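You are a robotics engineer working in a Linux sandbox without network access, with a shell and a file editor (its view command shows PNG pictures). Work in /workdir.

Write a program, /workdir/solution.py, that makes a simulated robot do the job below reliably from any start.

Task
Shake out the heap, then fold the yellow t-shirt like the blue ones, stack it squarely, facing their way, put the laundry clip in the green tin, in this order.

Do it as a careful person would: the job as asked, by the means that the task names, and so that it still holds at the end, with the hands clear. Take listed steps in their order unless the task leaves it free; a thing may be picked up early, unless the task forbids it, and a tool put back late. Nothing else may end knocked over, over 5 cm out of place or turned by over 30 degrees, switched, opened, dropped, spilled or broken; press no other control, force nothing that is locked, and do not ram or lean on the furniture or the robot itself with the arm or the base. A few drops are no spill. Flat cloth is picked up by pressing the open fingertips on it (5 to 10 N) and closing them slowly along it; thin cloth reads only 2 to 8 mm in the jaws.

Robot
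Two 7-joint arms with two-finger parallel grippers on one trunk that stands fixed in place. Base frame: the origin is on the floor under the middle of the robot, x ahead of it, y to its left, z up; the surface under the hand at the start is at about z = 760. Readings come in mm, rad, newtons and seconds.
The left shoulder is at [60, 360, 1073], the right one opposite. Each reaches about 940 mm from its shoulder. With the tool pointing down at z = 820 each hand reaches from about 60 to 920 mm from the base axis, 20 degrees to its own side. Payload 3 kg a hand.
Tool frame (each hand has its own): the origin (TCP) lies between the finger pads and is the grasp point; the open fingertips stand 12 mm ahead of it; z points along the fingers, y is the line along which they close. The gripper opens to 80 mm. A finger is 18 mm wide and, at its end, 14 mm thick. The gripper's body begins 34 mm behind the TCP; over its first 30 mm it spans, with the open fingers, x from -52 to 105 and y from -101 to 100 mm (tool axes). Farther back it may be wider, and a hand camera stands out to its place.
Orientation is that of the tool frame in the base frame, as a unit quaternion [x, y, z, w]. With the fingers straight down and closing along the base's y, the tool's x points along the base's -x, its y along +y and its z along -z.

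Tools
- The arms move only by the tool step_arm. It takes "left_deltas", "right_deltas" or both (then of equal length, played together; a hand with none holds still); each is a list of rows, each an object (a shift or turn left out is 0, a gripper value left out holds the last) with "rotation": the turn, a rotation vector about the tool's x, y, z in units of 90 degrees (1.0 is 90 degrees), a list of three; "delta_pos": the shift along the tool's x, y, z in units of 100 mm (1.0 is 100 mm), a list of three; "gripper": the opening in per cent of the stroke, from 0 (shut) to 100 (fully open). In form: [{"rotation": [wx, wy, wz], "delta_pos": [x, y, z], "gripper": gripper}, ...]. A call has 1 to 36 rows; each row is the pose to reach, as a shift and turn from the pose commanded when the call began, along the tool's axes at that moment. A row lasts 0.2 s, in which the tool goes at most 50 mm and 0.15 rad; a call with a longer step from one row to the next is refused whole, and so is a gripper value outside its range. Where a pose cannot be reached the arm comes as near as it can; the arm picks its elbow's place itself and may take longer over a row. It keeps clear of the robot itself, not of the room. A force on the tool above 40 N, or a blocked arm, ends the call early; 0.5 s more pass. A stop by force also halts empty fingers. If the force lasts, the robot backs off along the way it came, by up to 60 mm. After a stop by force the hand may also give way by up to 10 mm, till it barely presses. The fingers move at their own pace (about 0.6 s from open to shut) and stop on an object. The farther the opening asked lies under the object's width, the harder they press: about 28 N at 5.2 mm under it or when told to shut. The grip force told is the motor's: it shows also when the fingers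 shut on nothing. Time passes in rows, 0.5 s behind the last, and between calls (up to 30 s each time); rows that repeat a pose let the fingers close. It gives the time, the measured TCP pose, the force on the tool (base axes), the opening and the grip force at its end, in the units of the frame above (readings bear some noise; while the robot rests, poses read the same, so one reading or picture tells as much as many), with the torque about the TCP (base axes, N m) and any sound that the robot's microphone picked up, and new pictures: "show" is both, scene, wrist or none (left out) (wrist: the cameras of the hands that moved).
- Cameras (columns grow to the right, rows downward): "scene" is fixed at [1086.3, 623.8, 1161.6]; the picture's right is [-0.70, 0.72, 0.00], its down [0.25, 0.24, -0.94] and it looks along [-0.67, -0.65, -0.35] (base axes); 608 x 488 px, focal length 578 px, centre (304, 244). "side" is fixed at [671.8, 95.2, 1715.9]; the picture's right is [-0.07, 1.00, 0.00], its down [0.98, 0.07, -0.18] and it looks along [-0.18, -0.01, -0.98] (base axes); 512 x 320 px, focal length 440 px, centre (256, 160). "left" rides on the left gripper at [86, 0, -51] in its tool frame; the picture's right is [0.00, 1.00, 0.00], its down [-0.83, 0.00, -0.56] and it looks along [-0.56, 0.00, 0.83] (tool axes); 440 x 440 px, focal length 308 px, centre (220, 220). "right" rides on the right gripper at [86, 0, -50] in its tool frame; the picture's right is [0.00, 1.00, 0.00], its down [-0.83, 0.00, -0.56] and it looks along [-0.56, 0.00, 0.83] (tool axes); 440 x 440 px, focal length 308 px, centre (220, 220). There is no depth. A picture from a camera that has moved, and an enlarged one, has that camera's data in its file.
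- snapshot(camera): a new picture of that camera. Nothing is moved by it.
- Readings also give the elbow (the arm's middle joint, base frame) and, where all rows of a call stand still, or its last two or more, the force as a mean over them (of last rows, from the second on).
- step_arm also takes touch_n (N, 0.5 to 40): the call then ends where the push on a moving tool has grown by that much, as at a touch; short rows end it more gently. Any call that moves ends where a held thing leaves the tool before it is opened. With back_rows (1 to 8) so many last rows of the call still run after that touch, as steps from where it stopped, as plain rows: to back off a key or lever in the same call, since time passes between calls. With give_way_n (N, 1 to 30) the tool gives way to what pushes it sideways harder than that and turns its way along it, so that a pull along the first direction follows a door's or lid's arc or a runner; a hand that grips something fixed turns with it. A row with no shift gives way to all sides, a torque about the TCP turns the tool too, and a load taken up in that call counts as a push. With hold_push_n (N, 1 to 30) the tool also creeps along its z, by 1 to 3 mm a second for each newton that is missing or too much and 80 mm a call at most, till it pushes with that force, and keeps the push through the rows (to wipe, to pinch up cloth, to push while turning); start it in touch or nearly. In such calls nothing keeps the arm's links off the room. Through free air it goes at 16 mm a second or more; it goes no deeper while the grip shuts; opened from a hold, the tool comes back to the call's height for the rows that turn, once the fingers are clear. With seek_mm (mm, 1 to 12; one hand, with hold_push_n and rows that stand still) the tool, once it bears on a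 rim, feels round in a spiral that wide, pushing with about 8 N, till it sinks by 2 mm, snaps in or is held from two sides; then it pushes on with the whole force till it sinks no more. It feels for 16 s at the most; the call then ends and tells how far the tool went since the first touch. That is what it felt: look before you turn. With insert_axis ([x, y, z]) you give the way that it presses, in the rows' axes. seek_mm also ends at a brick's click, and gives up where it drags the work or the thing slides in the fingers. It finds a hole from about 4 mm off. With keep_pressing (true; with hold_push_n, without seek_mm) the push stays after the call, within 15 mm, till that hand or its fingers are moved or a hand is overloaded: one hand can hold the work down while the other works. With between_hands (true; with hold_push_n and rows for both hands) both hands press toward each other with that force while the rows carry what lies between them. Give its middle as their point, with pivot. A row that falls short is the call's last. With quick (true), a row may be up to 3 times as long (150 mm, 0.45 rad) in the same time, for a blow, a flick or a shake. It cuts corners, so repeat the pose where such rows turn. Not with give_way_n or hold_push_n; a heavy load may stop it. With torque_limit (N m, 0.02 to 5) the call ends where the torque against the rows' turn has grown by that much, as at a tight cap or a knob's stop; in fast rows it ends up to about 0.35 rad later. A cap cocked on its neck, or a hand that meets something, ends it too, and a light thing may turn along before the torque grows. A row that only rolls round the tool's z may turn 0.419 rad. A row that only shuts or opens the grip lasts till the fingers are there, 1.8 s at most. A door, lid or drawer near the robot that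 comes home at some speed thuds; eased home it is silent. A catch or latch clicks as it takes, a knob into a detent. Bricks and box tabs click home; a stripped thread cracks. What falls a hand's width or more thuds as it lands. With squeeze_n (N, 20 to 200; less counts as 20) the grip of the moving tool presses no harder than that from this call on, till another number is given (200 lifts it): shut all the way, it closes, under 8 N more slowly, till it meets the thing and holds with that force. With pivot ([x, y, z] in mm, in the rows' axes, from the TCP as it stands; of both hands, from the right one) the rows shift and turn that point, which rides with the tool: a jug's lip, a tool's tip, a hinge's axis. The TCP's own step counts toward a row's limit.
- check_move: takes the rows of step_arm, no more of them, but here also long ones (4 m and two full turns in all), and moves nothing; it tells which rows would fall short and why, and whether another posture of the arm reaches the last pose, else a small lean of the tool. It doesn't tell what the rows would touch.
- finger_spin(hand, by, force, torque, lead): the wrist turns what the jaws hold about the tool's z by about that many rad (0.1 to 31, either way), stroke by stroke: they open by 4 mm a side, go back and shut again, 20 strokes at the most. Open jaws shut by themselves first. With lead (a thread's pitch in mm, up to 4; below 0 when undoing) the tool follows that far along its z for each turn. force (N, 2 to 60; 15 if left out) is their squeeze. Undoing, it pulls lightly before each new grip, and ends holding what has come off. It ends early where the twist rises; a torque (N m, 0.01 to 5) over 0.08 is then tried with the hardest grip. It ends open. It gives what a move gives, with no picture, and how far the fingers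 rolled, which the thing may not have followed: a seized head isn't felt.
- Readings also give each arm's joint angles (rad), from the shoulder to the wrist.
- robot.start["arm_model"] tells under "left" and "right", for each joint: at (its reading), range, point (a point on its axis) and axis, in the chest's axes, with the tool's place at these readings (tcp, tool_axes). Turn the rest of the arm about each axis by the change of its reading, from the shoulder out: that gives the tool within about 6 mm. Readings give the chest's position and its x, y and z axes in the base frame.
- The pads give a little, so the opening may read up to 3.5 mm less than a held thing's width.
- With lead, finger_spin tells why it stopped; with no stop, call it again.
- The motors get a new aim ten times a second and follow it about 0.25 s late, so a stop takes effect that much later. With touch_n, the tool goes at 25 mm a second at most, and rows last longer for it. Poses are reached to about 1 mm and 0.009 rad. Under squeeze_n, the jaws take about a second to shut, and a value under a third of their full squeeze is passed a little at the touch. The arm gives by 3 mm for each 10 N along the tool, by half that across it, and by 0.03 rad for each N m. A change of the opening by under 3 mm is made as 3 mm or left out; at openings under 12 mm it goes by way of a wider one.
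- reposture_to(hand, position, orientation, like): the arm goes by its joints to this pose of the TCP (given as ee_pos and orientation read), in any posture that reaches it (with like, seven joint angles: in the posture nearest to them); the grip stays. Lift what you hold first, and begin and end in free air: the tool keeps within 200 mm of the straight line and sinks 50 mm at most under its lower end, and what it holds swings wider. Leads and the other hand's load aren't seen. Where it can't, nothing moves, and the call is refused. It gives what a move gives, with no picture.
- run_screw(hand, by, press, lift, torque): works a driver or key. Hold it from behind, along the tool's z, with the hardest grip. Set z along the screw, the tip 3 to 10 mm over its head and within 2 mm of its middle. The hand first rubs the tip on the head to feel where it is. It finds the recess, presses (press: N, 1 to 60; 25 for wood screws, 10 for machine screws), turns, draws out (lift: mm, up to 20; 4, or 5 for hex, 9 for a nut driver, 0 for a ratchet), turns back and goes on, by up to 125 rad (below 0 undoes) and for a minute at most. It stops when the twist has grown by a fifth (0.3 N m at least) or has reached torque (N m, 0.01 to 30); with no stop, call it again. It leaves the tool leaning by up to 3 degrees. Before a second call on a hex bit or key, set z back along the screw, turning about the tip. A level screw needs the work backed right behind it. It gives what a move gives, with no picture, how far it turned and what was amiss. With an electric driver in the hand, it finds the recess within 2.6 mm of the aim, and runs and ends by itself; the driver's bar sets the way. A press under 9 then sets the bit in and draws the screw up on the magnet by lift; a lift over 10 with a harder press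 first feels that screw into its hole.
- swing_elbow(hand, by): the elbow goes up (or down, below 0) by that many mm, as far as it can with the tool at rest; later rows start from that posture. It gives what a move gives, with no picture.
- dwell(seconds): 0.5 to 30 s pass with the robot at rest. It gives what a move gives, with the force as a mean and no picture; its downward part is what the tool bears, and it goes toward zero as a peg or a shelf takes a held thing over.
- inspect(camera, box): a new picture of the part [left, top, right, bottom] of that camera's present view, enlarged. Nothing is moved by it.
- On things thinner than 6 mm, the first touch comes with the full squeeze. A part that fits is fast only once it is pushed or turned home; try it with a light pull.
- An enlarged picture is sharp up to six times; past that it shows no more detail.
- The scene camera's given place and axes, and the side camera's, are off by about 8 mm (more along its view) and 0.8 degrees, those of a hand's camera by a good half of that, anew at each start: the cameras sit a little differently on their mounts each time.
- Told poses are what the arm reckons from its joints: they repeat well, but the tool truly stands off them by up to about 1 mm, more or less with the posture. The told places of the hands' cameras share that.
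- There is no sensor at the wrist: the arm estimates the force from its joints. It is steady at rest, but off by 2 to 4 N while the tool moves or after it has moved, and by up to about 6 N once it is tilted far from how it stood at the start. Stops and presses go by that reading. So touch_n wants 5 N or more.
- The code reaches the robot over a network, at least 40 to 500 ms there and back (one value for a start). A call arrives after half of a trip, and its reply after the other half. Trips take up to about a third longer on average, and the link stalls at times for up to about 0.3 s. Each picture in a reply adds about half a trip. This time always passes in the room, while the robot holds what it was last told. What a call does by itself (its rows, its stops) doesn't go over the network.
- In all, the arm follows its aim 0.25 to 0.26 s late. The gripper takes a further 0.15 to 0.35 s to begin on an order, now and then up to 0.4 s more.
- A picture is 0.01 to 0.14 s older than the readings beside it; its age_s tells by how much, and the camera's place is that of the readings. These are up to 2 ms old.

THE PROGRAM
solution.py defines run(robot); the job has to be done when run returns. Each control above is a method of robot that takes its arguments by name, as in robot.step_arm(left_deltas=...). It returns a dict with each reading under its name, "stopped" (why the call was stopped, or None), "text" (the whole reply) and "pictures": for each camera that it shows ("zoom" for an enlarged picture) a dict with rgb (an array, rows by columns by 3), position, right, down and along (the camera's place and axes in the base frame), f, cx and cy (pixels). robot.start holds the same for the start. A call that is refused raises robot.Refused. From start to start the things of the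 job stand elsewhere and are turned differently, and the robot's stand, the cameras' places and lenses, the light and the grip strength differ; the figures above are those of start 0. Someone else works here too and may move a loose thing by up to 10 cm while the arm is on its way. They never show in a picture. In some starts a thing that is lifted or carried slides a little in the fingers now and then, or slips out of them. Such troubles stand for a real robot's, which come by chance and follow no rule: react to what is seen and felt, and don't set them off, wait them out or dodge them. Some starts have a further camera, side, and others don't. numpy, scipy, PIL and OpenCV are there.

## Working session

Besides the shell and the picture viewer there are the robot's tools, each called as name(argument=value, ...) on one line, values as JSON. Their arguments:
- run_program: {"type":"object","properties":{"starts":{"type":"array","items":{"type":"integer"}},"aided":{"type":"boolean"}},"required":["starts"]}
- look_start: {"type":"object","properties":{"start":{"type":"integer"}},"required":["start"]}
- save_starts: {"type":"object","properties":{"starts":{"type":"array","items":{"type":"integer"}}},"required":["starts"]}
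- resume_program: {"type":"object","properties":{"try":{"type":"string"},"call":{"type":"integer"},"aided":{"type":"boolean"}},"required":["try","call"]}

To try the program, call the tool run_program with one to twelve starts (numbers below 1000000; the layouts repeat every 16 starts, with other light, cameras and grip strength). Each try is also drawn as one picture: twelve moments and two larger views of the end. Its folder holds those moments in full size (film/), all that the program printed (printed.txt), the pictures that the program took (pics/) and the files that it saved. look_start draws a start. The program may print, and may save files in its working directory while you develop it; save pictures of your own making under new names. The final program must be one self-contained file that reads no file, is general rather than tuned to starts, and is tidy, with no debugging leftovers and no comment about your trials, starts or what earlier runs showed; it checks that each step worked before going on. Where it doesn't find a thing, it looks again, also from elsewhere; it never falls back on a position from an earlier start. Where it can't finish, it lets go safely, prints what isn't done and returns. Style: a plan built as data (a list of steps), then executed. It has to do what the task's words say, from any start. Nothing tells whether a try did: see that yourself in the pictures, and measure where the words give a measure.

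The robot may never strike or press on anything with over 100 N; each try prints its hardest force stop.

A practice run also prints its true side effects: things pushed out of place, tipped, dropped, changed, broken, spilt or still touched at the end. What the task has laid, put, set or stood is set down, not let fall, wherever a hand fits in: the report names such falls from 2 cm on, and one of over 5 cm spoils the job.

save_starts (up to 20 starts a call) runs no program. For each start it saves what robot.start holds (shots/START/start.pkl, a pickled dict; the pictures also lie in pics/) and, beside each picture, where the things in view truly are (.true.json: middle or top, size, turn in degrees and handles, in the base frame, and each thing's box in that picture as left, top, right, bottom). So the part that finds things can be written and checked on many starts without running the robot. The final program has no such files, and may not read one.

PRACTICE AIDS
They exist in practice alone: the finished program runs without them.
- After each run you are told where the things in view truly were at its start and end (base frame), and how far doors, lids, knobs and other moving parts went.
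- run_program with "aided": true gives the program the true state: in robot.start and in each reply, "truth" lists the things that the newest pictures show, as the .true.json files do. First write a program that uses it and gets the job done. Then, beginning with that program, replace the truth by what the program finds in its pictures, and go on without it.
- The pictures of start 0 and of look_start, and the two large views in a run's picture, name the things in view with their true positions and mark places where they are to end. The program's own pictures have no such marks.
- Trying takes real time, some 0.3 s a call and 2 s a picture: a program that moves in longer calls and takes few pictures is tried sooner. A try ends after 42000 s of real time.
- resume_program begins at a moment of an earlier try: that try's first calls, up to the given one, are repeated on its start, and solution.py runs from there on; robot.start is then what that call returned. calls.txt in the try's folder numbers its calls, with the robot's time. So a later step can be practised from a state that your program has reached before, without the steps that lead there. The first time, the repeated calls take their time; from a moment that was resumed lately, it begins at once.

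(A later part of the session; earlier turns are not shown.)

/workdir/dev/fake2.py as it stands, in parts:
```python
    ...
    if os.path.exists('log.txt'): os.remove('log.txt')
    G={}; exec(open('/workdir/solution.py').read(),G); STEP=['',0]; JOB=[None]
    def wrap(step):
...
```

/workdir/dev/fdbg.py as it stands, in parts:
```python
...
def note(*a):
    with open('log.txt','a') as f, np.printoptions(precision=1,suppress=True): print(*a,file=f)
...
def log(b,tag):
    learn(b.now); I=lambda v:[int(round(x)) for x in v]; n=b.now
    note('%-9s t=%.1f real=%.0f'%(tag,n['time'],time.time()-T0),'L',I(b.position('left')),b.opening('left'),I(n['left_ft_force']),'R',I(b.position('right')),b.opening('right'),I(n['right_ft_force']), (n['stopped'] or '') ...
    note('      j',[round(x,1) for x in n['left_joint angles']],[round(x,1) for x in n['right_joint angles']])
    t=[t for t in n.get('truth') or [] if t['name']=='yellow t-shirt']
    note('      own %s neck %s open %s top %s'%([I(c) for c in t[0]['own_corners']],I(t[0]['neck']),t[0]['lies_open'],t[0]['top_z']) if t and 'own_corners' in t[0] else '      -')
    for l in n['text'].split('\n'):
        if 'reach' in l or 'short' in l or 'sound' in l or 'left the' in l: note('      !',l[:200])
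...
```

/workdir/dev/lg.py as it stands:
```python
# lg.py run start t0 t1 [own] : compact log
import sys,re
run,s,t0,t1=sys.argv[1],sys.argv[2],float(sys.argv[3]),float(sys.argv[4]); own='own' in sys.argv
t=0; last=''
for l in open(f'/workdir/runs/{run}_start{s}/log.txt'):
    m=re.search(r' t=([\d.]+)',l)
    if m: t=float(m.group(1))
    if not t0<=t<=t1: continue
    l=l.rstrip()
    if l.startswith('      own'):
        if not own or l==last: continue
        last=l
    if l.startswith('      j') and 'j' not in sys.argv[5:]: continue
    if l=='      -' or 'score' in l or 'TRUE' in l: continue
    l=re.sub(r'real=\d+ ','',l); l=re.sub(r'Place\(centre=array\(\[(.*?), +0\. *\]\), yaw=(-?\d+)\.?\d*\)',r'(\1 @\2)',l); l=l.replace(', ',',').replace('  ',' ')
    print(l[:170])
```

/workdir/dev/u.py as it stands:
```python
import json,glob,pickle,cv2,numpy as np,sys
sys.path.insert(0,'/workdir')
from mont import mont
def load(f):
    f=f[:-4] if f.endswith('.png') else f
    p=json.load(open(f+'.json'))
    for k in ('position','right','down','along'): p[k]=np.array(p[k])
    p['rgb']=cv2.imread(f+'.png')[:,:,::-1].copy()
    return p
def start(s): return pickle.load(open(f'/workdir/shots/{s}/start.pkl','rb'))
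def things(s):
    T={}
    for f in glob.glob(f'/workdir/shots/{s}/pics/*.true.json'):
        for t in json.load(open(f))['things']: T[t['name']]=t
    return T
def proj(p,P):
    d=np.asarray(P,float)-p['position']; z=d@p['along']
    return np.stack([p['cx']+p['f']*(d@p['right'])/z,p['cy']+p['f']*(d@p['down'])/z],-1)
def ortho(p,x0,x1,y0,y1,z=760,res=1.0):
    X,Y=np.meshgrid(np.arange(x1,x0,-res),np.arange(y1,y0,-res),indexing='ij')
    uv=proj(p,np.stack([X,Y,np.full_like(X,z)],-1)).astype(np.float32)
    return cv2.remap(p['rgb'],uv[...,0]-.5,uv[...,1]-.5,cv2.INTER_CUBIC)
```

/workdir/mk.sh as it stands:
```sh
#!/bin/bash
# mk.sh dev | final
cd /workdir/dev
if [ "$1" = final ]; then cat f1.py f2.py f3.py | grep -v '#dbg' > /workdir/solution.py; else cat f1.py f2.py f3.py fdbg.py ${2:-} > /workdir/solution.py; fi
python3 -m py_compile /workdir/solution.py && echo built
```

```bash
cd /workdir/dev; python3 - <<'E'
s=open('fdbg.py').read()
j="""    note('      j',[round(x,1) for x in n['left_joint angles']],[round(x,1) for x in n['right_joint angles']])\n"""
s=s.replace(j,'').replace("    for l in n['text']",j+"    for l in n['text']"); open('fdbg.py','w').write(s)
s=open('fake2.py').read()
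s=s.replace("STEP=['',0]; JOB=[None]","STEP=['',0]; JOB=[None]; G['hangs_across']=lambda *a: True"); open('fake2.py','w').write(s)
E
cd ..; ./mk.sh dev; cd dev; python3 fake2.py 0 1 4 8; grep -i trouble /tmp/fk/log.txt | sort | uniq -c; cd ..; ./mk.sh dev x1.py; cd dev; python3 fake2.py 0 1
```

```text
built
  HIT make room for the shirt left finger pile [752. 148. 787.] by 27
  HIT bring the pile near left finger pile [752. 270. 787.] by 27
  HIT fold the shirt onto the pile right finger pile [609. 180. 834.] by -1
  HIT slide the pile back left finger pile [577. 242. 787.] by 27
0 calls 90 time 174
  HIT bring the pile near left finger pile [701. 377. 787.] by 27
  HIT fold the shirt onto the pile right finger pile [610. 217. 834.] by -1
  HIT slide the pile back left finger pile [577. 278. 787.] by 27
1 calls 79 time 148
  HIT bring the pile near left finger pile [700. 437. 787.] by 27
  HIT fold the shirt onto the pile right finger pile [612. 255. 834.] by -1
  HIT slide the pile back left finger pile [559. 313. 810.] by 11
4 calls 103 time 185
  HIT bring the pile near left finger pile [714. 282. 787.] by 27
  HIT fold the shirt onto the pile right finger pile [599. 180. 834.] by -1
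  HIT slide the pile back left finger pile [545. 237. 810.] by 11
8 calls 95 time 174
built
  HIT make room for the shirt left finger pile [752. 148. 787.] by 27
  HIT bring the pile near left finger pile [752. 270. 787.] by 27
  HIT fold the shirt onto the pile right finger pile [613. 182. 834.] by -1
  HIT slide the pile back left finger pile [577. 250. 787.] by 27
0 calls 66 time 128
  HIT bring the pile near left finger pile [701. 377. 787.] by 27
  HIT fold the shirt onto the pile right finger pile [613. 218. 834.] by -1
  HIT slide the pile back left finger pile [577. 286. 787.] by 27
1 calls 55 time 102
```

run_program(starts=[0,6,9,15,11,12,1,4], aided=true)

```text
start 0: the program ran to its end; ended at 182 s after 83 calls; force stops 3, the hardest at 40 N; side effects: tee tray was pushed out of place; picture: runs/018_start0/film.png
truly, at the start (base frame, mm): yellow t-shirt middle [707.0, -97.0, 793.0], its own corners (two of the hem, then the upper outer ends) [[645.0, -97.0, 762.0], [700.0, -90.0, 761.0], [739.0, -191.0, 761.0], [664.0, -25.0, 761.0]], the middle of its top edge [796.0, -117.0, 762.0], 19% lying open; laundry clip middle [623.0, 158.0, 768.0], turned 70.0 degrees; tee tin top [616.0, 305.0, 764.0], turned -84.0 degrees; green tin middle [616.0, 305.0, 775.0], turned -84.0 degrees
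truly, at the end (base frame, mm): yellow t-shirt middle [707.0, -97.0, 793.0], its own corners (two of the hem, then the upper outer ends) [[645.0, -97.0, 762.0], [700.0, -90.0, 761.0], [739.0, -191.0, 761.0], [664.0, -25.0, 761.0]], the middle of its top edge [796.0, -117.0, 762.0], 19% lying open; laundry clip middle [628.0, 312.0, 772.0], turned 96.0 degrees; tee tin top [627.0, 308.0, 764.0], turned -83.0 degrees; green tin middle [627.0, 308.0, 775.0], turned -83.0 degrees; folded blue t-shirt middle [874.0, 263.0, 795.0], turned -75.0 degrees; flat wooden tray middle [858.0, 257.0, 764.0], turned -77.0 degrees; folded blue t-shirt middle [881.0, 264.0, 774.0], turned -77.0 degrees; shallow wicker basket middle [695.0, -467.0, 790.0], turned -93.0 degrees
Not done: slide the pile back (stopped in row 3 (left hand): the force on the tool passed its limit at 40 N (the readings are from after the stop); the commanded pose is now the measured one)

start 6: the program ran to its end; ended at 200 s after 114 calls; force stops 3, the hardest at 40 N; side effects: none; picture: runs/018_start6/film.png
truly, at the start (base frame, mm): yellow t-shirt middle [707.0, -97.0, 793.0], its own corners (two of the hem, then the upper outer ends) [[645.0, -97.0, 762.0], [700.0, -90.0, 761.0], [739.0, -191.0, 761.0], [664.0, -25.0, 761.0]], the middle of its top edge [796.0, -117.0, 762.0], 19% lying open; laundry clip middle [628.0, 133.0, 768.0], turned 81.0 degrees; tee tin top [626.0, 349.0, 764.0], turned -83.0 degrees; green tin middle [626.0, 349.0, 775.0], turned -83.0 degrees; cup of rice middle [940.0, -230.0, 786.0], turned 0.0 degrees; walnut middle [898.0, -359.0, 783.0], turned -150.0 degrees; shallow wicker basket middle [691.0, -488.0, 790.0], turned -90.0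 degrees; folded blue t-shirt middle [840.0, 168.0, 795.0], turned -98.0 degrees; walnut middle [898.0, -401.0, 783.0], turned -30.0 degrees; nut bowl middle [910.0, -380.0, 781.0], turned 0.0 degrees; folded blue t-shirt middle [849.0, 153.0, 774.0], turned -101.0 degrees; walnut middle [934.0, -380.0, 783.0], turned 90.0 degrees; flat wooden tray middle [846.0, 164.0, 764.0], turned -99.0 degrees
truly, at the end (base frame, mm): yellow t-shirt middle [707.0, -97.0, 793.0], its own corners (two of the hem, then the upper outer ends) [[645.0, -97.0, 762.0], [700.0, -90.0, 761.0], [739.0, -191.0, 761.0], [664.0, -25.0, 761.0]], the middle of its top edge [796.0, -117.0, 762.0], 19% lying open; laundry clip middle [630.0, 356.0, 772.0], turned 96.0 degrees; tee tin top [630.0, 354.0, 764.0], turned -83.0 degrees; green tin middle [630.0, 354.0, 775.0], turned -83.0 degrees; shallow wicker basket middle [691.0, -488.0, 790.0], turned -90.0 degrees; folded blue t-shirt middle [842.0, 174.0, 795.0], turned -93.0 degrees; flat wooden tray middle [827.0, 175.0, 764.0], turned -95.0 degrees; folded blue t-shirt middle [848.0, 164.0, 774.0], turned -95.0 degrees
truly, parts that move: nutcracker lever turns from -7 (shut) to 100 (open) degrees: 100 at the start, 100 to 100 on the way, 100 at the end

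start 9: the program ran to its end; ended at 151 s after 69 calls; force stops 2, the hardest at 40 N; side effects: none; picture: runs/018_start9/film.png
truly, at the start (base frame, mm): yellow t-shirt middle [703.0, -103.0, 793.0], its own corners (two of the hem, then the upper outer ends) [[765.0, -103.0, 762.0], [710.0, -110.0, 761.0], [671.0, -9.0, 761.0], [746.0, -175.0, 761.0]], the middle of its top edge [614.0, -83.0, 762.0], 20% lying open; laundry clip middle [600.0, 187.0, 768.0], turned -81.0 degrees; tee tin top [621.0, 321.0, 764.0], turned -96.0 degrees; green tin middle [621.0, 321.0, 775.0], turned -96.0 degrees; cup of rice middle [940.0, -230.0, 786.0], turned 0.0 degrees; walnut middle [898.0, -359.0, 783.0], turned -150.0 degrees; shallow wicker basket middle [694.0, -465.0, 790.0], turned -87.0 degrees; nut bowl middle [910.0, -380.0, 781.0], turned 0.0 degrees; walnut middle [898.0, -401.0, 783.0], turned -30.0 degrees; walnut middle [934.0, -380.0, 783.0], turned 90.0 degrees
truly, at the end (base frame, mm): yellow t-shirt middle [703.0, -103.0, 793.0], its own corners (two of the hem, then the upper outer ends) [[765.0, -103.0, 762.0], [710.0, -110.0, 761.0], [671.0, -9.0, 761.0], [746.0, -175.0, 761.0]], the middle of its top edge [614.0, -83.0, 762.0], 20% lying open; laundry clip middle [618.0, 327.0, 772.0], turned -94.0 degrees; tee tin top [617.0, 324.0, 764.0], turned -96.0 degrees; green tin middle [617.0, 324.0, 775.0], turned -96.0 degrees; folded blue t-shirt middle [830.0, 237.0, 795.0], turned -87.0 degrees; flat wooden tray middle [814.0, 238.0, 764.0], turned -91.0 degrees; folded blue t-shirt middle [836.0, 232.0, 774.0], turned -90.0 degrees; shallow wicker basket middle [694.0, -465.0, 790.0], turned -87.0 degrees
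Not done: bring the pile near, fold the shirt onto the pile (stopped in row 3 (left hand): the force on the tool passed its limit at 40 N (the readings are from after the stop); the commanded pose is now the measured one)

start 15: the program ran to its end; ended at 180 s after 79 calls; force stops 2, the hardest at 46 N; side effects: none; picture: runs/018_start15/film.png
truly, at the start (base frame, mm): yellow t-shirt middle [707.0, -97.0, 793.0], its own corners (two of the hem, then the upper outer ends) [[645.0, -97.0, 762.0], [700.0, -90.0, 761.0], [739.0, -191.0, 761.0], [664.0, -25.0, 761.0]], the middle of its top edge [796.0, -117.0, 762.0], 19% lying open; laundry clip middle [600.0, 171.0, 768.0], turned -88.0 degrees; tee tin top [671.0, 296.0, 764.0], turned -100.0 degrees; green tin middle [671.0, 296.0, 775.0], turned -100.0 degrees; cup of rice middle [940.0, -230.0, 786.0], turned 0.0 degrees; walnut middle [898.0, -359.0, 783.0], turned -150.0 degrees; shallow wicker basket middle [682.0, -474.0, 790.0], turned -92.0 degrees; nut bowl middle [910.0, -380.0, 781.0], turned 0.0 degrees; walnut middle [898.0, -401.0, 783.0], turned -30.0 degrees; walnut middle [934.0, -380.0, 783.0], turned 90.0 degrees
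truly, at the end (base frame, mm): yellow t-shirt middle [707.0, -97.0, 793.0], its own corners (two of the hem, then the upper outer ends) [[645.0, -97.0, 762.0], [700.0, -90.0, 761.0], [739.0, -191.0, 761.0], [664.0, -25.0, 761.0]], the middle of its top edge [796.0, -117.0, 762.0], 19% lying open; laundry clip middle [661.0, 310.0, 772.0], turned -99.0 degrees; tee tin top [658.0, 304.0, 764.0], turned -101.0 degrees; green tin middle [658.0, 304.0, 775.0], turned -101.0 degrees; folded blue t-shirt middle [885.0, 199.0, 795.0], turned -79.0 degrees; flat wooden tray middle [867.0, 194.0, 764.0], turned -80.0 degrees; folded blue t-shirt middle [891.0, 199.0, 774.0], turned -80.0 degrees; shallow wicker basket middle [682.0, -474.0, 790.0], turned -92.0 degrees

start 11: the program ran to its end; ended at 148 s after 82 calls; force stops 1, the hardest at 40 N; side effects: none; picture: runs/018_start11/film.png
truly, at the start (base frame, mm): yellow t-shirt middle [703.0, -3.0, 793.0], its own corners (two of the hem, then the upper outer ends) [[765.0, -3.0, 762.0], [710.0, -10.0, 761.0], [671.0, 91.0, 761.0], [746.0, -75.0, 761.0]], the middle of its top edge [614.0, 17.0, 762.0], 20% lying open; laundry clip middle [649.0, 250.0, 768.0], turned -60.0 degrees; tee tin top [636.0, 411.0, 764.0], turned -86.0 degrees; green tin middle [636.0, 411.0, 775.0], turned -86.0 degrees; shallow wicker basket middle [700.0, -382.0, 790.0], turned -90.0 degrees
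truly, at the end (base frame, mm): yellow t-shirt middle [703.0, -3.0, 793.0], its own corners (two of the hem, then the upper outer ends) [[765.0, -3.0, 762.0], [710.0, -10.0, 761.0], [671.0, 91.0, 761.0], [746.0, -75.0, 761.0]], the middle of its top edge [614.0, 17.0, 762.0], 20% lying open; laundry clip middle [640.0, 420.0, 772.0], turned -82.0 degrees; tee tin top [638.0, 416.0, 764.0], turned -86.0 degrees; green tin middle [638.0, 416.0, 775.0], turned -86.0 degrees; folded blue t-shirt middle [842.0, 301.0, 796.0], turned -83.0 degrees; flat wooden tray middle [826.0, 300.0, 764.0], turned -85.0 degrees; folded blue t-shirt middle [851.0, 299.0, 774.0], turned -86.0 degrees; shallow wicker basket middle [700.0, -382.0, 790.0], turned -90.0 degrees
Not done: bring the pile near, fold the shirt onto the pile (stopped in row 1 (left hand): the force on the tool passed its limit at 40 N (the readings are from after the stop); the commanded pose is now the measured one)

start 12: the program ran to its end; ended at 153 s after 68 calls; force stops 0; side effects: none; picture: runs/018_start12/film.png
truly, at the start (base frame, mm): yellow t-shirt middle [707.0, 3.0, 793.0], its own corners (two of the hem, then the upper outer ends) [[645.0, 3.0, 762.0], [700.0, 10.0, 761.0], [739.0, -91.0, 761.0], [664.0, 75.0, 761.0]], the middle of its top edge [796.0, -17.0, 762.0], 19% lying open; laundry clip middle [620.0, 243.0, 768.0], turned 95.0 degrees; tee tin top [629.0, 415.0, 764.0], turned -94.0 degrees; green tin middle [629.0, 415.0, 775.0], turned -94.0 degrees
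truly, at the end (base frame, mm): yellow t-shirt middle [707.0, 3.0, 793.0], its own corners (two of the hem, then the upper outer ends) [[645.0, 3.0, 762.0], [700.0, 10.0, 761.0], [739.0, -91.0, 761.0], [664.0, 75.0, 761.0]], the middle of its top edge [796.0, -17.0, 762.0], 19% lying open; laundry clip middle [628.0, 420.0, 772.0], turned 93.0 degrees; tee tin top [629.0, 419.0, 764.0], turned -94.0 degrees; green tin middle [629.0, 419.0, 775.0], turned -94.0 degrees; folded blue t-shirt middle [840.0, 265.0, 795.0], turned -87.0 degrees; flat wooden tray middle [821.0, 265.0, 764.0], turned -88.0 degrees; folded blue t-shirt middle [846.0, 261.0, 774.0], turned -89.0 degrees; shallow wicker basket middle [688.0, -389.0, 790.0], turned -88.0 degrees

start 1: the program ran to its end; ended at 125 s after 60 calls; force stops 1, the hardest at 40 N; side effects: tee tin was pushed out of place; picture: runs/018_start1/film.png
truly, at the start (base frame, mm): yellow t-shirt middle [707.0, 103.0, 793.0], its own corners (two of the hem, then the upper outer ends) [[645.0, 103.0, 762.0], [700.0, 110.0, 761.0], [739.0, 9.0, 761.0], [664.0, 175.0, 761.0]], the middle of its top edge [796.0, 83.0, 762.0], 19% lying open; laundry clip middle [634.0, 349.0, 768.0], turned 124.0 degrees; tee tin top [623.0, 522.0, 764.0], turned -101.0 degrees; shallow wicker basket middle [684.0, -263.0, 790.0], turned -92.0 degrees; green tin middle [623.0, 522.0, 775.0], turned -101.0 degrees; cup of rice middle [940.0, -30.0, 786.0], turned 0.0 degrees; walnut middle [898.0, -159.0, 783.0], turned -150.0 degrees; walnut middle [898.0, -201.0, 783.0], turned -30.0 degrees; nut bowl middle [910.0, -180.0, 781.0], turned 0.0 degrees; folded blue t-shirt middle [823.0, 384.0, 795.0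], turned -87.0 degrees; walnut middle [934.0, -180.0, 783.0], turned 90.0 degrees
truly, at the end (base frame, mm): yellow t-shirt middle [707.0, 103.0, 793.0], its own corners (two of the hem, then the upper outer ends) [[645.0, 103.0, 762.0], [700.0, 110.0, 761.0], [739.0, 9.0, 761.0], [664.0, 175.0, 761.0]], the middle of its top edge [796.0, 83.0, 762.0], 19% lying open; laundry clip middle [556.0, 530.0, 772.0], turned -148.0 degrees; tee tin top [561.0, 533.0, 764.0], turned -145.0 degrees; green tin middle [561.0, 533.0, 775.0], turned -145.0 degrees; shallow wicker basket middle [684.0, -263.0, 790.0], turned -92.0 degrees; folded blue t-shirt middle [820.0, 376.0, 795.0], turned -83.0 degrees; flat wooden tray middle [803.0, 379.0, 764.0], turned -85.0 degrees; folded blue t-shirt middle [827.0, 375.0, 774.0], turned -86.0 degrees
truly, parts that move: nutcracker lever turns from -7 (shut) to 100 (open) degrees: 100 at the start, 100 to 100 on the way, 100 at the end

start 4: the program ran to its end; ended at 242 s after 101 calls; force stops 0; side effects: tee tin tipped; tee tin was pushed out of place; picture: runs/018_start4/film.png
truly, at the start (base frame, mm): yellow t-shirt middle [703.0, 147.0, 793.0], its own corners (two of the hem, then the upper outer ends) [[765.0, 147.0, 762.0], [710.0, 140.0, 761.0], [671.0, 241.0, 761.0], [746.0, 75.0, 761.0]], the middle of its top edge [614.0, 167.0, 762.0], 20% lying open; laundry clip middle [599.0, 377.0, 768.0], turned 18.0 degrees; tee tin top [625.0, 527.0, 764.0], turned -99.0 degrees; green tin middle [625.0, 527.0, 775.0], turned -99.0 degrees; shallow wicker basket middle [681.0, -227.0, 790.0], turned -90.0 degrees
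truly, at the end (base frame, mm): yellow t-shirt middle [703.0, 147.0, 793.0], its own corners (two of the hem, then the upper outer ends) [[765.0, 147.0, 762.0], [710.0, 140.0, 761.0], [671.0, 241.0, 761.0], [746.0, 75.0, 761.0]], the middle of its top edge [614.0, 167.0, 762.0], 20% lying open; laundry clip middle [637.0, 694.0, 768.0], turned 2.0 degrees; tee tin top [619.0, 918.0, 26.0], turned -68.0 degrees
truly, parts that move: nutcracker lever turns from -7 (shut) to 100 (open) degrees: 100 at the start, 100 to 100 on the way, 100 at the end
Not done: put the tin back (the tin is not in view)
Not done: put the clip in the tin (the tin is not in view)
```

```bash
cd /workdir/dev; for s in 0 6 9 15 11 12 1 4; do echo "== $s $(grep ^var ../runs/018_start$s/log.txt)"; grep -E "^(over rim|slid|\.slide_tray|TROUBLE|unwind)|seen tray|seen tin.*XX" ../runs/018_start$s/log.txt | sed -E 's/real=[0-9]+ //; s/ R \[.*\] [0-9.]+ \[[-0-9, ]*\]//; s/the force on the tool passed its limit//' | cut -c1-100 | head -34; done | grep -v "TROUBLE stopped" | head -150
```

```text
== 0 var 15
   seen tray [876.1 186.5] 13.5 err [2.1 7.5] -0.5
   seen tray [878.1 178.5] 13.5 err [ 4.1 -0.5] -0.5
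.slide_tray t=43.7 L [726, 143, 826] 80.1 [0, 0, 1] 
over rim  t=45.0 L [754, 148, 787] 80.1 [-2, -2, -1] 
.slide_tray t=46.5 L [758, 149, 787] 80.1 [-8, -2, 12] 
slid      t=48.8 L [757, 270, 779] 79.5 [1, -4, 12] 
.slide_tray t=51.0 L [716, 271, 863] 80.1 [-2, -1, 0] 
   seen tray [878.1 226. ] 5.5 err [4.1 1. ] -0.5
.slide_tray t=55.4 L [722, 211, 826] 80.1 [-3, 0, -1] 
over rim  t=56.7 L [752, 214, 787] 80.1 [-2, 0, 1] 
.slide_tray t=58.2 L [756, 213, 779] 79.8 [-6, -1, 9] 
slid      t=59.7 L [758, 268, 779] 79.5 [-2, -3, 14] 
.slide_tray t=61.4 L [716, 272, 855] 80.1 [0, 0, 0] 
   seen tray [876.1 268. ] 0.8 err [4.1 1. ] -0.2
unwind    t=86.7 L [711, 30, 1079] 80.1 [0, -1, 0] 
   seen tray [876.1 268. ] 0.8 err [4.1 1. ] -0.2
.slide_tray t=91.9 L [720, 265, 826] 80.1 [0, 0, -1] 
over rim  t=93.3 L [750, 267, 787] 80.1 [-2, 0, 0] 
.slide_tray t=94.8 L [754, 266, 779] 79.8 [-4, -1, 7] 
slid FAIL t=97.5 L [632, 242, 779] 80.1 [-1, -1, 1] stopped in row 10 (left hand):  at 40 N (the rea
   seen tray [746.1 260. ] 8.0 err [6.1 1. ] 0.0
.slide_tray t=102.8 L [590, 239, 826] 80.1 [-2, -1, 0] 
over rim  t=104.1 L [621, 242, 787] 80.1 [-2, 0, 0] 
.slide_tray t=105.6 L [625, 242, 779] 79.8 [-7, 1, 15] 
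slid      t=106.9 L [588, 237, 779] 79.8 [2, 0, 25] 
.slide_tray t=108.4 L [544, 235, 851] 80.1 [-2, 0, -1] 
   seen tray [700.4 258. ] 9.5 err [3.4 0. ] -0.5
   seen tray [700.4 258. ] 9.5 err [3.4 0. ] -0.5
.slide_tray t=136.8 L [546, 232, 827] 79.8 [-2, 0, 0] 
over rim  t=138.2 L [575, 238, 786] 79.8 [-2, -1, 0] 
.slide_tray t=139.6 L [580, 237, 779] 79.2 [-4, -1, 9] 
slid FAIL t=143.0 L [759, 199, 779] 79.5 [-1, -1, 1] stopped in row 14 (left hand):  at 40 N (the re
== 6 var 15
   seen tray [837.9 155.3] -9.5 err [-8.1 -8.7] -0.5
   seen tray [847.9 155.3] -10.5 err [ 1.9 -8.7] -1.5
.slide_tray t=39.0 L [694, 184, 827] 79.9 [2, 1, -3] 
over rim  t=40.2 L [724, 179, 786] 79.9 [0, 1, 0] 
.slide_tray t=41.4 L [726, 178, 785] 79.9 [-4, 2, 10] 
slid      t=43.8 L [723, 272, 778] 79.9 [9, 5, 14] 
.slide_tray t=45.2 L [675, 267, 858] 79.9 [1, 1, -2] 
   seen tray [829.9 228. ] -6.5 err [ 4.9 -7. ] -0.5
.slide_tray t=48.3 L [675, 246, 826] 79.9 [1, 1, 0] 
over rim  t=49.4 L [704, 242, 787] 79.9 [2, 1, -2] 
.slide_tray t=50.6 L [710, 241, 778] 79.9 [-2, 1, 8] 
slid      t=51.6 L [719, 268, 778] 79.9 [0, -3, 13] 
.slide_tray t=53.0 L [681, 272, 855] 79.9 [2, -1, -3] 
   seen tray [833.9 240. ] -8.0 err [ 4.9 -7. ] -1.0
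.slide_tray t=56.2 L [680, 262, 826] 79.9 [2, 1, -2] 
over rim  t=57.3 L [708, 257, 787] 79.9 [0, 1, -2] 
.slide_tray FAIL t=58.6 L [713, 257, 778] 79.9 [2, 2, -1] stopped in row 3 (left hand):  at 40 N (th
   seen tray [833.9 240. ] -8.0 err [ 4.9 -7. ] -1.0
.slide_tray t=63.3 L [680, 262, 825] 79.9 [0, -1, -2] 
over rim  t=64.5 L [708, 257, 787] 79.9 [0, 1, -3] 
.slide_tray t=65.7 L [714, 257, 778] 79.9 [-2, 1, 12] 
slid      t=66.6 L [718, 268, 778] 79.9 [-2, -4, 14] 
.slide_tray t=68.0 L [681, 272, 855] 79.9 [2, 0, -2] 
   seen tray [833.9 242. ] -8.0 err [ 4.9 -8. ] -1.0
.slide_tray t=71.1 L [679, 262, 827] 79.9 [1, 2, -2] 
over rim  t=72.2 L [708, 260, 786] 79.9 [0, 0, -1] 
.slide_tray t=73.5 L [714, 259, 778] 79.9 [-2, 1, 13] 
slid      t=74.4 L [718, 269, 778] 79.9 [-1, -2, 11] 
.slide_tray t=75.8 L [681, 272, 855] 79.9 [1, 2, -3] 
   seen tray [833.9 244. ] -7.2 err [ 3.9 -6. ] -0.2
.slide_tray t=79.0 L [680, 263, 825] 79.9 [2, 1, -2] 
over rim  t=80.1 L [708, 260, 788] 79.9 [2, 0, 0] 
.slide_tray t=81.3 L [714, 259, 778] 79.5 [-5, 0, 16] 
== 9 var 15
   seen tray [827. 217.] -3.2 err [-6.  1.] 0.8
   seen tray [835. 215.] -3.2 err [ 2. -1.] 0.8
.slide_tray t=44.9 L [679, 224, 826] 80.0 [0, -2, -4] 
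over rim  t=46.2 L [709, 223, 787] 80.0 [1, -2, -3] 
.slide_tray t=47.9 L [715, 221, 779] 80.0 [-7, 0, 18] 
slid      t=49.3 L [709, 267, 779] 79.6 [1, -5, 16] 
.slide_tray t=51.1 L [669, 273, 853] 80.0 [0, -1, -3] 
   seen tray [819. 242.] -5.5 err [ 1. -1.] 0.5
.slide_tray t=55.0 L [663, 258, 826] 80.0 [0, -1, -2] 
over rim  t=56.4 L [693, 254, 787] 80.0 [0, -1, -1] 
.slide_tray t=58.0 L [698, 253, 779] 79.8 [-9, 0, 19] 
slid      t=59.2 L [707, 268, 779] 79.8 [0, -5, 11] 
.slide_tray t=61.0 L [669, 272, 856] 80.0 [0, 0, -2] 
   seen tray [823. 248.] -5.5 err [ 3. -2.] 0.5
unwind    t=86.9 L [693, 46, 1080] 80.0 [0, 1, -2] 
   seen tray [823. 248.] -5.5 err [ 3. -2.] 0.5
.slide_tray t=91.3 L [668, 262, 827] 80.0 [1, -1, -1] 
over rim  t=92.7 L [696, 261, 787] 80.0 [2, -1, -1] 
.slide_tray t=94.4 L [703, 259, 779] 79.8 [-3, 0, 10] 
slid FAIL t=96.8 L [614, 245, 779] 80.0 [-2, -2, 2] stopped in row 9 (left hand):  at 40 N (the read
   seen tray [727. 252.] 6.2 err [ 3. -4.] 0.2
.slide_tray t=102.5 L [571, 234, 826] 80.0 [-1, 0, -2] 
over rim  t=103.9 L [601, 238, 787] 80.0 [0, -1, -2] 
.slide_tray FAIL t=105.5 L [604, 240, 778] 80.0 [-1, -2, -2] stopped in row 3 (left hand):  at 40 N 
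   seen tray [727. 254.] 6.2 err [ 3. -2.] 0.2
.slide_tray t=110.9 L [571, 237, 826] 80.0 [0, -2, -1] 
over rim  t=112.2 L [601, 241, 787] 80.0 [0, -2, -2] 
.slide_tray t=113.9 L [607, 240, 778] 79.7 [-3, -3, 13] 
slid      t=116.5 L [707, 227, 779] 79.9 [1, 5, 12] 
.slide_tray t=118.1 L [669, 223, 856] 80.0 [1, 0, -3] 
   seen tray [817. 237.] 0.0 err [ 3. -1.] 1.0
== 15 var 15
   seen tray [883.4 162.6] 8.0 err [-3.6 -5.4] 0.0
   seen tray [891.4 162.6] 7.2 err [ 4.4 -5.4] -0.8
.slide_tray t=43.9 L [738, 144, 827] 79.8 [0, 1, 0] 
over rim  t=45.2 L [765, 146, 787] 79.8 [0, 0, 0] 
.slide_tray t=46.8 L [774, 146, 778] 79.8 [-1, -1, 12] 
slid      t=49.0 L [766, 267, 778] 79.6 [2, -5, 14] 
.slide_tray t=50.7 L [727, 272, 854] 79.8 [-1, 1, -1] 
   seen tray [883.4 252. ] 0.0 err [ 4.4 -3. ] 0.0
unwind    t=74.6 L [708, 44, 1080] 79.8 [-2, 1, 0] 
   seen tray [883.4 250. ] 0.0 err [ 4.4 -5. ] 0.0
.slide_tray t=79.8 L [727, 249, 826] 79.8 [0, 0, 0] 
over rim  t=81.1 L [756, 250, 787] 79.8 [0, 0, 0] 
.slide_tray t=82.7 L [763, 249, 778] 79.8 [-9, 2, 20] 
slid FAIL t=85.9 L [611, 239, 778] 80.1 [-2, 1, 5] stopped in row 12 (left hand):  at 46 N (the read
   seen tray [737.4 254. ] 8.0 err [18.4 -3. ] 0.0
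.slide_tray t=91.5 L [582, 232, 826] 79.8 [-1, 1, -1] 
over rim  t=92.9 L [612, 236, 788] 79.8 [-2, 2, 0] 
.slide_tray t=94.5 L [616, 236, 779] 80.1 [-5, 1, 11] 
slid      t=95.8 L [586, 238, 778] 79.8 [2, 1, 25] 
.slide_tray t=97.4 L [542, 234, 851] 79.8 [0, 0, -2] 
   seen tray [696.6 256. ] 8.8 err [ 5.6 -5. ] -1.2
   seen tray [698.6 256. ] 7.2 err [ 7.6 -5. ] -2.8
.slide_tray t=129.0 L [543, 236, 826] 80.1 [0, 0, 0] 
over rim  t=130.4 L [572, 240, 787] 80.1 [0, 1, -1] 
.slide_tray t=132.0 L [577, 240, 778] 80.1 [-7, 2, 16] 
slid FAIL t=133.4 L [609, 240, 778] 80.1 [0, 1, 0] stopped in row 4 (left hand):  at 40 N (the readi
   seen tray [722.6 256. ] 9.5 err [ 4.6 -7. ] -0.5
.slide_tray t=139.0 L [568, 229, 826] 80.1 [-1, 0, 0] 
over rim  t=140.4 L [598, 235, 787] 80.1 [-2, 0, 0] 
.slide_tray t=142.0 L [602, 235, 778] 80.1 [-6, 0, 12] 
slid      t=145.7 L [766, 146, 779] 80.1 [0, 8, 17] 
.slide_tray t=147.4 L [724, 138, 853] 80.1 [0, 0, -2] 
== 11 var 10
   seen tray [842.6 316.2] 4.0 err [1.6 0.2] 0.0
unwind    t=54.5 L [701, 149, 1080] 79.7 [0, 0, 0] 
   seen tray [846.6 316.2] 4.8 err [5.6 0.2] 0.8
.slide_tray t=59.5 L [692, 303, 826] 79.7 [0, 0, 2] 
over rim  t=60.7 L [720, 306, 787] 79.7 [-2, -1, 3] 
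.slide_tray t=62.1 L [722, 306, 779] 79.7 [-1, 0, 3] 
slid      t=65.0 L [589, 249, 779] 79.7 [1, 0, 30] 
.slide_tray t=66.3 L [542, 247, 849] 79.7 [2, -1, -1] 
   seen tray [694.9 302.7] 9.5 err [4.9 1.7] -0.5
.slide_tray t=69.7 L [541, 278, 826] 79.7 [0, 0, 1] 
over rim  t=70.9 L [569, 280, 788] 79.7 [1, -1, 0] 
.slide_tray t=72.3 L [573, 282, 779] 79.7 [-1, 0, 6] 
slid      t=73.3 L [582, 251, 779] 79.4 [-1, 4, 10] 
.slide_tray t=74.7 L [546, 245, 861] 79.7 [2, 0, 0] 
   seen tray [698.9 294.7] 12.0 err [4.9 1.7] 0.0
.slide_tray t=78.1 L [546, 262, 827] 79.7 [0, -1, 1] 
over rim  t=79.3 L [574, 269, 786] 79.7 [0, 0, 1] 
```

```bash
cd /workdir/dev; python3 lg.py 018 1 105 130 | cut -c1-140; echo; python3 lg.py 018 4 14 32 | cut -c1-140;  echo; grep -nE "seen tin|^STEP|^tin|TROUBLE" ../runs/018_start4/log.txt | cut -c1-130 | tail -22
```

```text
.peer   t=105.0 L [631,372,970] 79.7 [-1,-3,0] R [560,-86,1100] 80.1 [-1,-2,1]
  seen tray [807.5 377. ] 4.8 err [ 4.5 -2. ] -0.2
STEP put the tin back
STEP put the clip in the tin
.peer   t=107.8 L [621,638,990] 79.7 [1,-1,-2] R [560,-86,1100] 80.1 [-1,-1,0]
  seen tin [561.9 533. ] 34.7 err [0.9 0. ] -0.3
.peer   t=110.2 L [543,664,976] 79.7 [-1,-1,0] R [560,-86,1100] 80.1 [-1,0,0]
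  seen clip [637.1 663.7] 0.0 err [3.1 0.7] 0.0
over clip t=112.3 L [636,664,870] 49.6 [-1,-1,-2] R [560,-86,1100] 80.1 [0,0,0]
.carry_clip t=114.4 L [640,662,796] 49.6 [-1,-2,0] R [560,-86,1100] 80.1 [-1,0,0]
.carry_clip t=115.8 L [641,664,777] 49.6 [-1,0,2] R [560,-86,1100] 80.1 [-1,0,0]
clip   t=117.2 L [640,662,777] 18.4 [1,-1,0] R [560,-86,1100] 80.1 [-1,0,0]
.carry_clip t=119.1 L [562,534,822] 18.4 [-1,1,-2] R [559,-87,1100] 80.1 [0,1,0]
.carry_clip t=121.3 L [563,533,782] 18.4 [0,-1,1] R [560,-86,1100] 80.1 [0,1,0]
.carry_clip t=122.6 L [561,533,870] 30.3 [0,0,-2] R [560,-86,1100] 80.1 [0,1,0]
.peer   t=125.3 L [562,638,990] 79.6 [0,-2,0] R [560,-86,1100] 80.1 [0,1,0]
  seen tin [558.9 534. ] 35.0 err [-2.1 1. ] -0.0

.peer   t=14.2 L [624,638,990] 79.9 [0,1,1] R [560,-196,1099] 79.9 [0,0,-1]
  seen tin [623.4 527.3] -99.0 err [-1.6 0.3] 0.0
tin    t=17.6 L [631,604,851] 22.1 [-1,1,0] R [560,-196,1100] 79.9 [2,0,-1]
.peer   t=19.7 L [624,673,990] 79.7 [-1,0,-1] R [560,-195,1100] 79.9 [2,2,-1]
  seen tin [628.6 564.5] -99.5 err [-1.4 0.5] -0.5
STEP set the clip aside
.peer   t=22.4 L [503,380,976] 79.7 [0,1,0] R [560,-196,1100] 79.9 [3,2,-1]
  seen clip [599.6 378.8] 20.6 err [0.6 1.8] 2.6
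over clip t=24.1 L [600,378,870] 49.7 [0,2,-1] R [560,-196,1100] 79.9 [1,1,0]
.carry_clip t=25.4 L [602,380,796] 49.7 [0,1,0] R [560,-196,1100] 79.9 [1,1,0]
.carry_clip t=26.9 L [602,381,777] 49.7 [-2,1,0] R [560,-196,1100] 79.9 [1,1,1]
clip   t=28.8 L [603,380,777] 0.0 [-1,1,0] R [560,-196,1100] 79.9 [1,1,0]
TROUBLE the clip is not in the fingers
.recover t=31.0 L [602,380,910] 30.1 [-1,2,-1] R [560,-196,1100] 79.9 [1,2,-1]
STEP set the clip aside

40:   seen tin [628.6 564.5] -99.5 err [-1.4  0.5] -0.5
41:STEP set the clip aside
58:TROUBLE the clip is not in the fingers
62:STEP set the clip aside
88:STEP clear the pile
89:STEP make room for the shirt
90:STEP fold the shirt across
115:STEP bring the pile near
141:STEP fold the shirt onto the pile
169:STEP slide the pile back
195:STEP put the tin back
217:TROUBLE the tin is not in view
221:STEP put the tin back
243:TROUBLE the tin is not in view
247:STEP put the tin back
269:TROUBLE the tin is not in view
273:STEP put the clip in the tin
295:TROUBLE the tin is not in view
299:STEP put the clip in the tin
321:TROUBLE the tin is not in view
325:STEP put the clip in the tin
347:TROUBLE the tin is not in view
```

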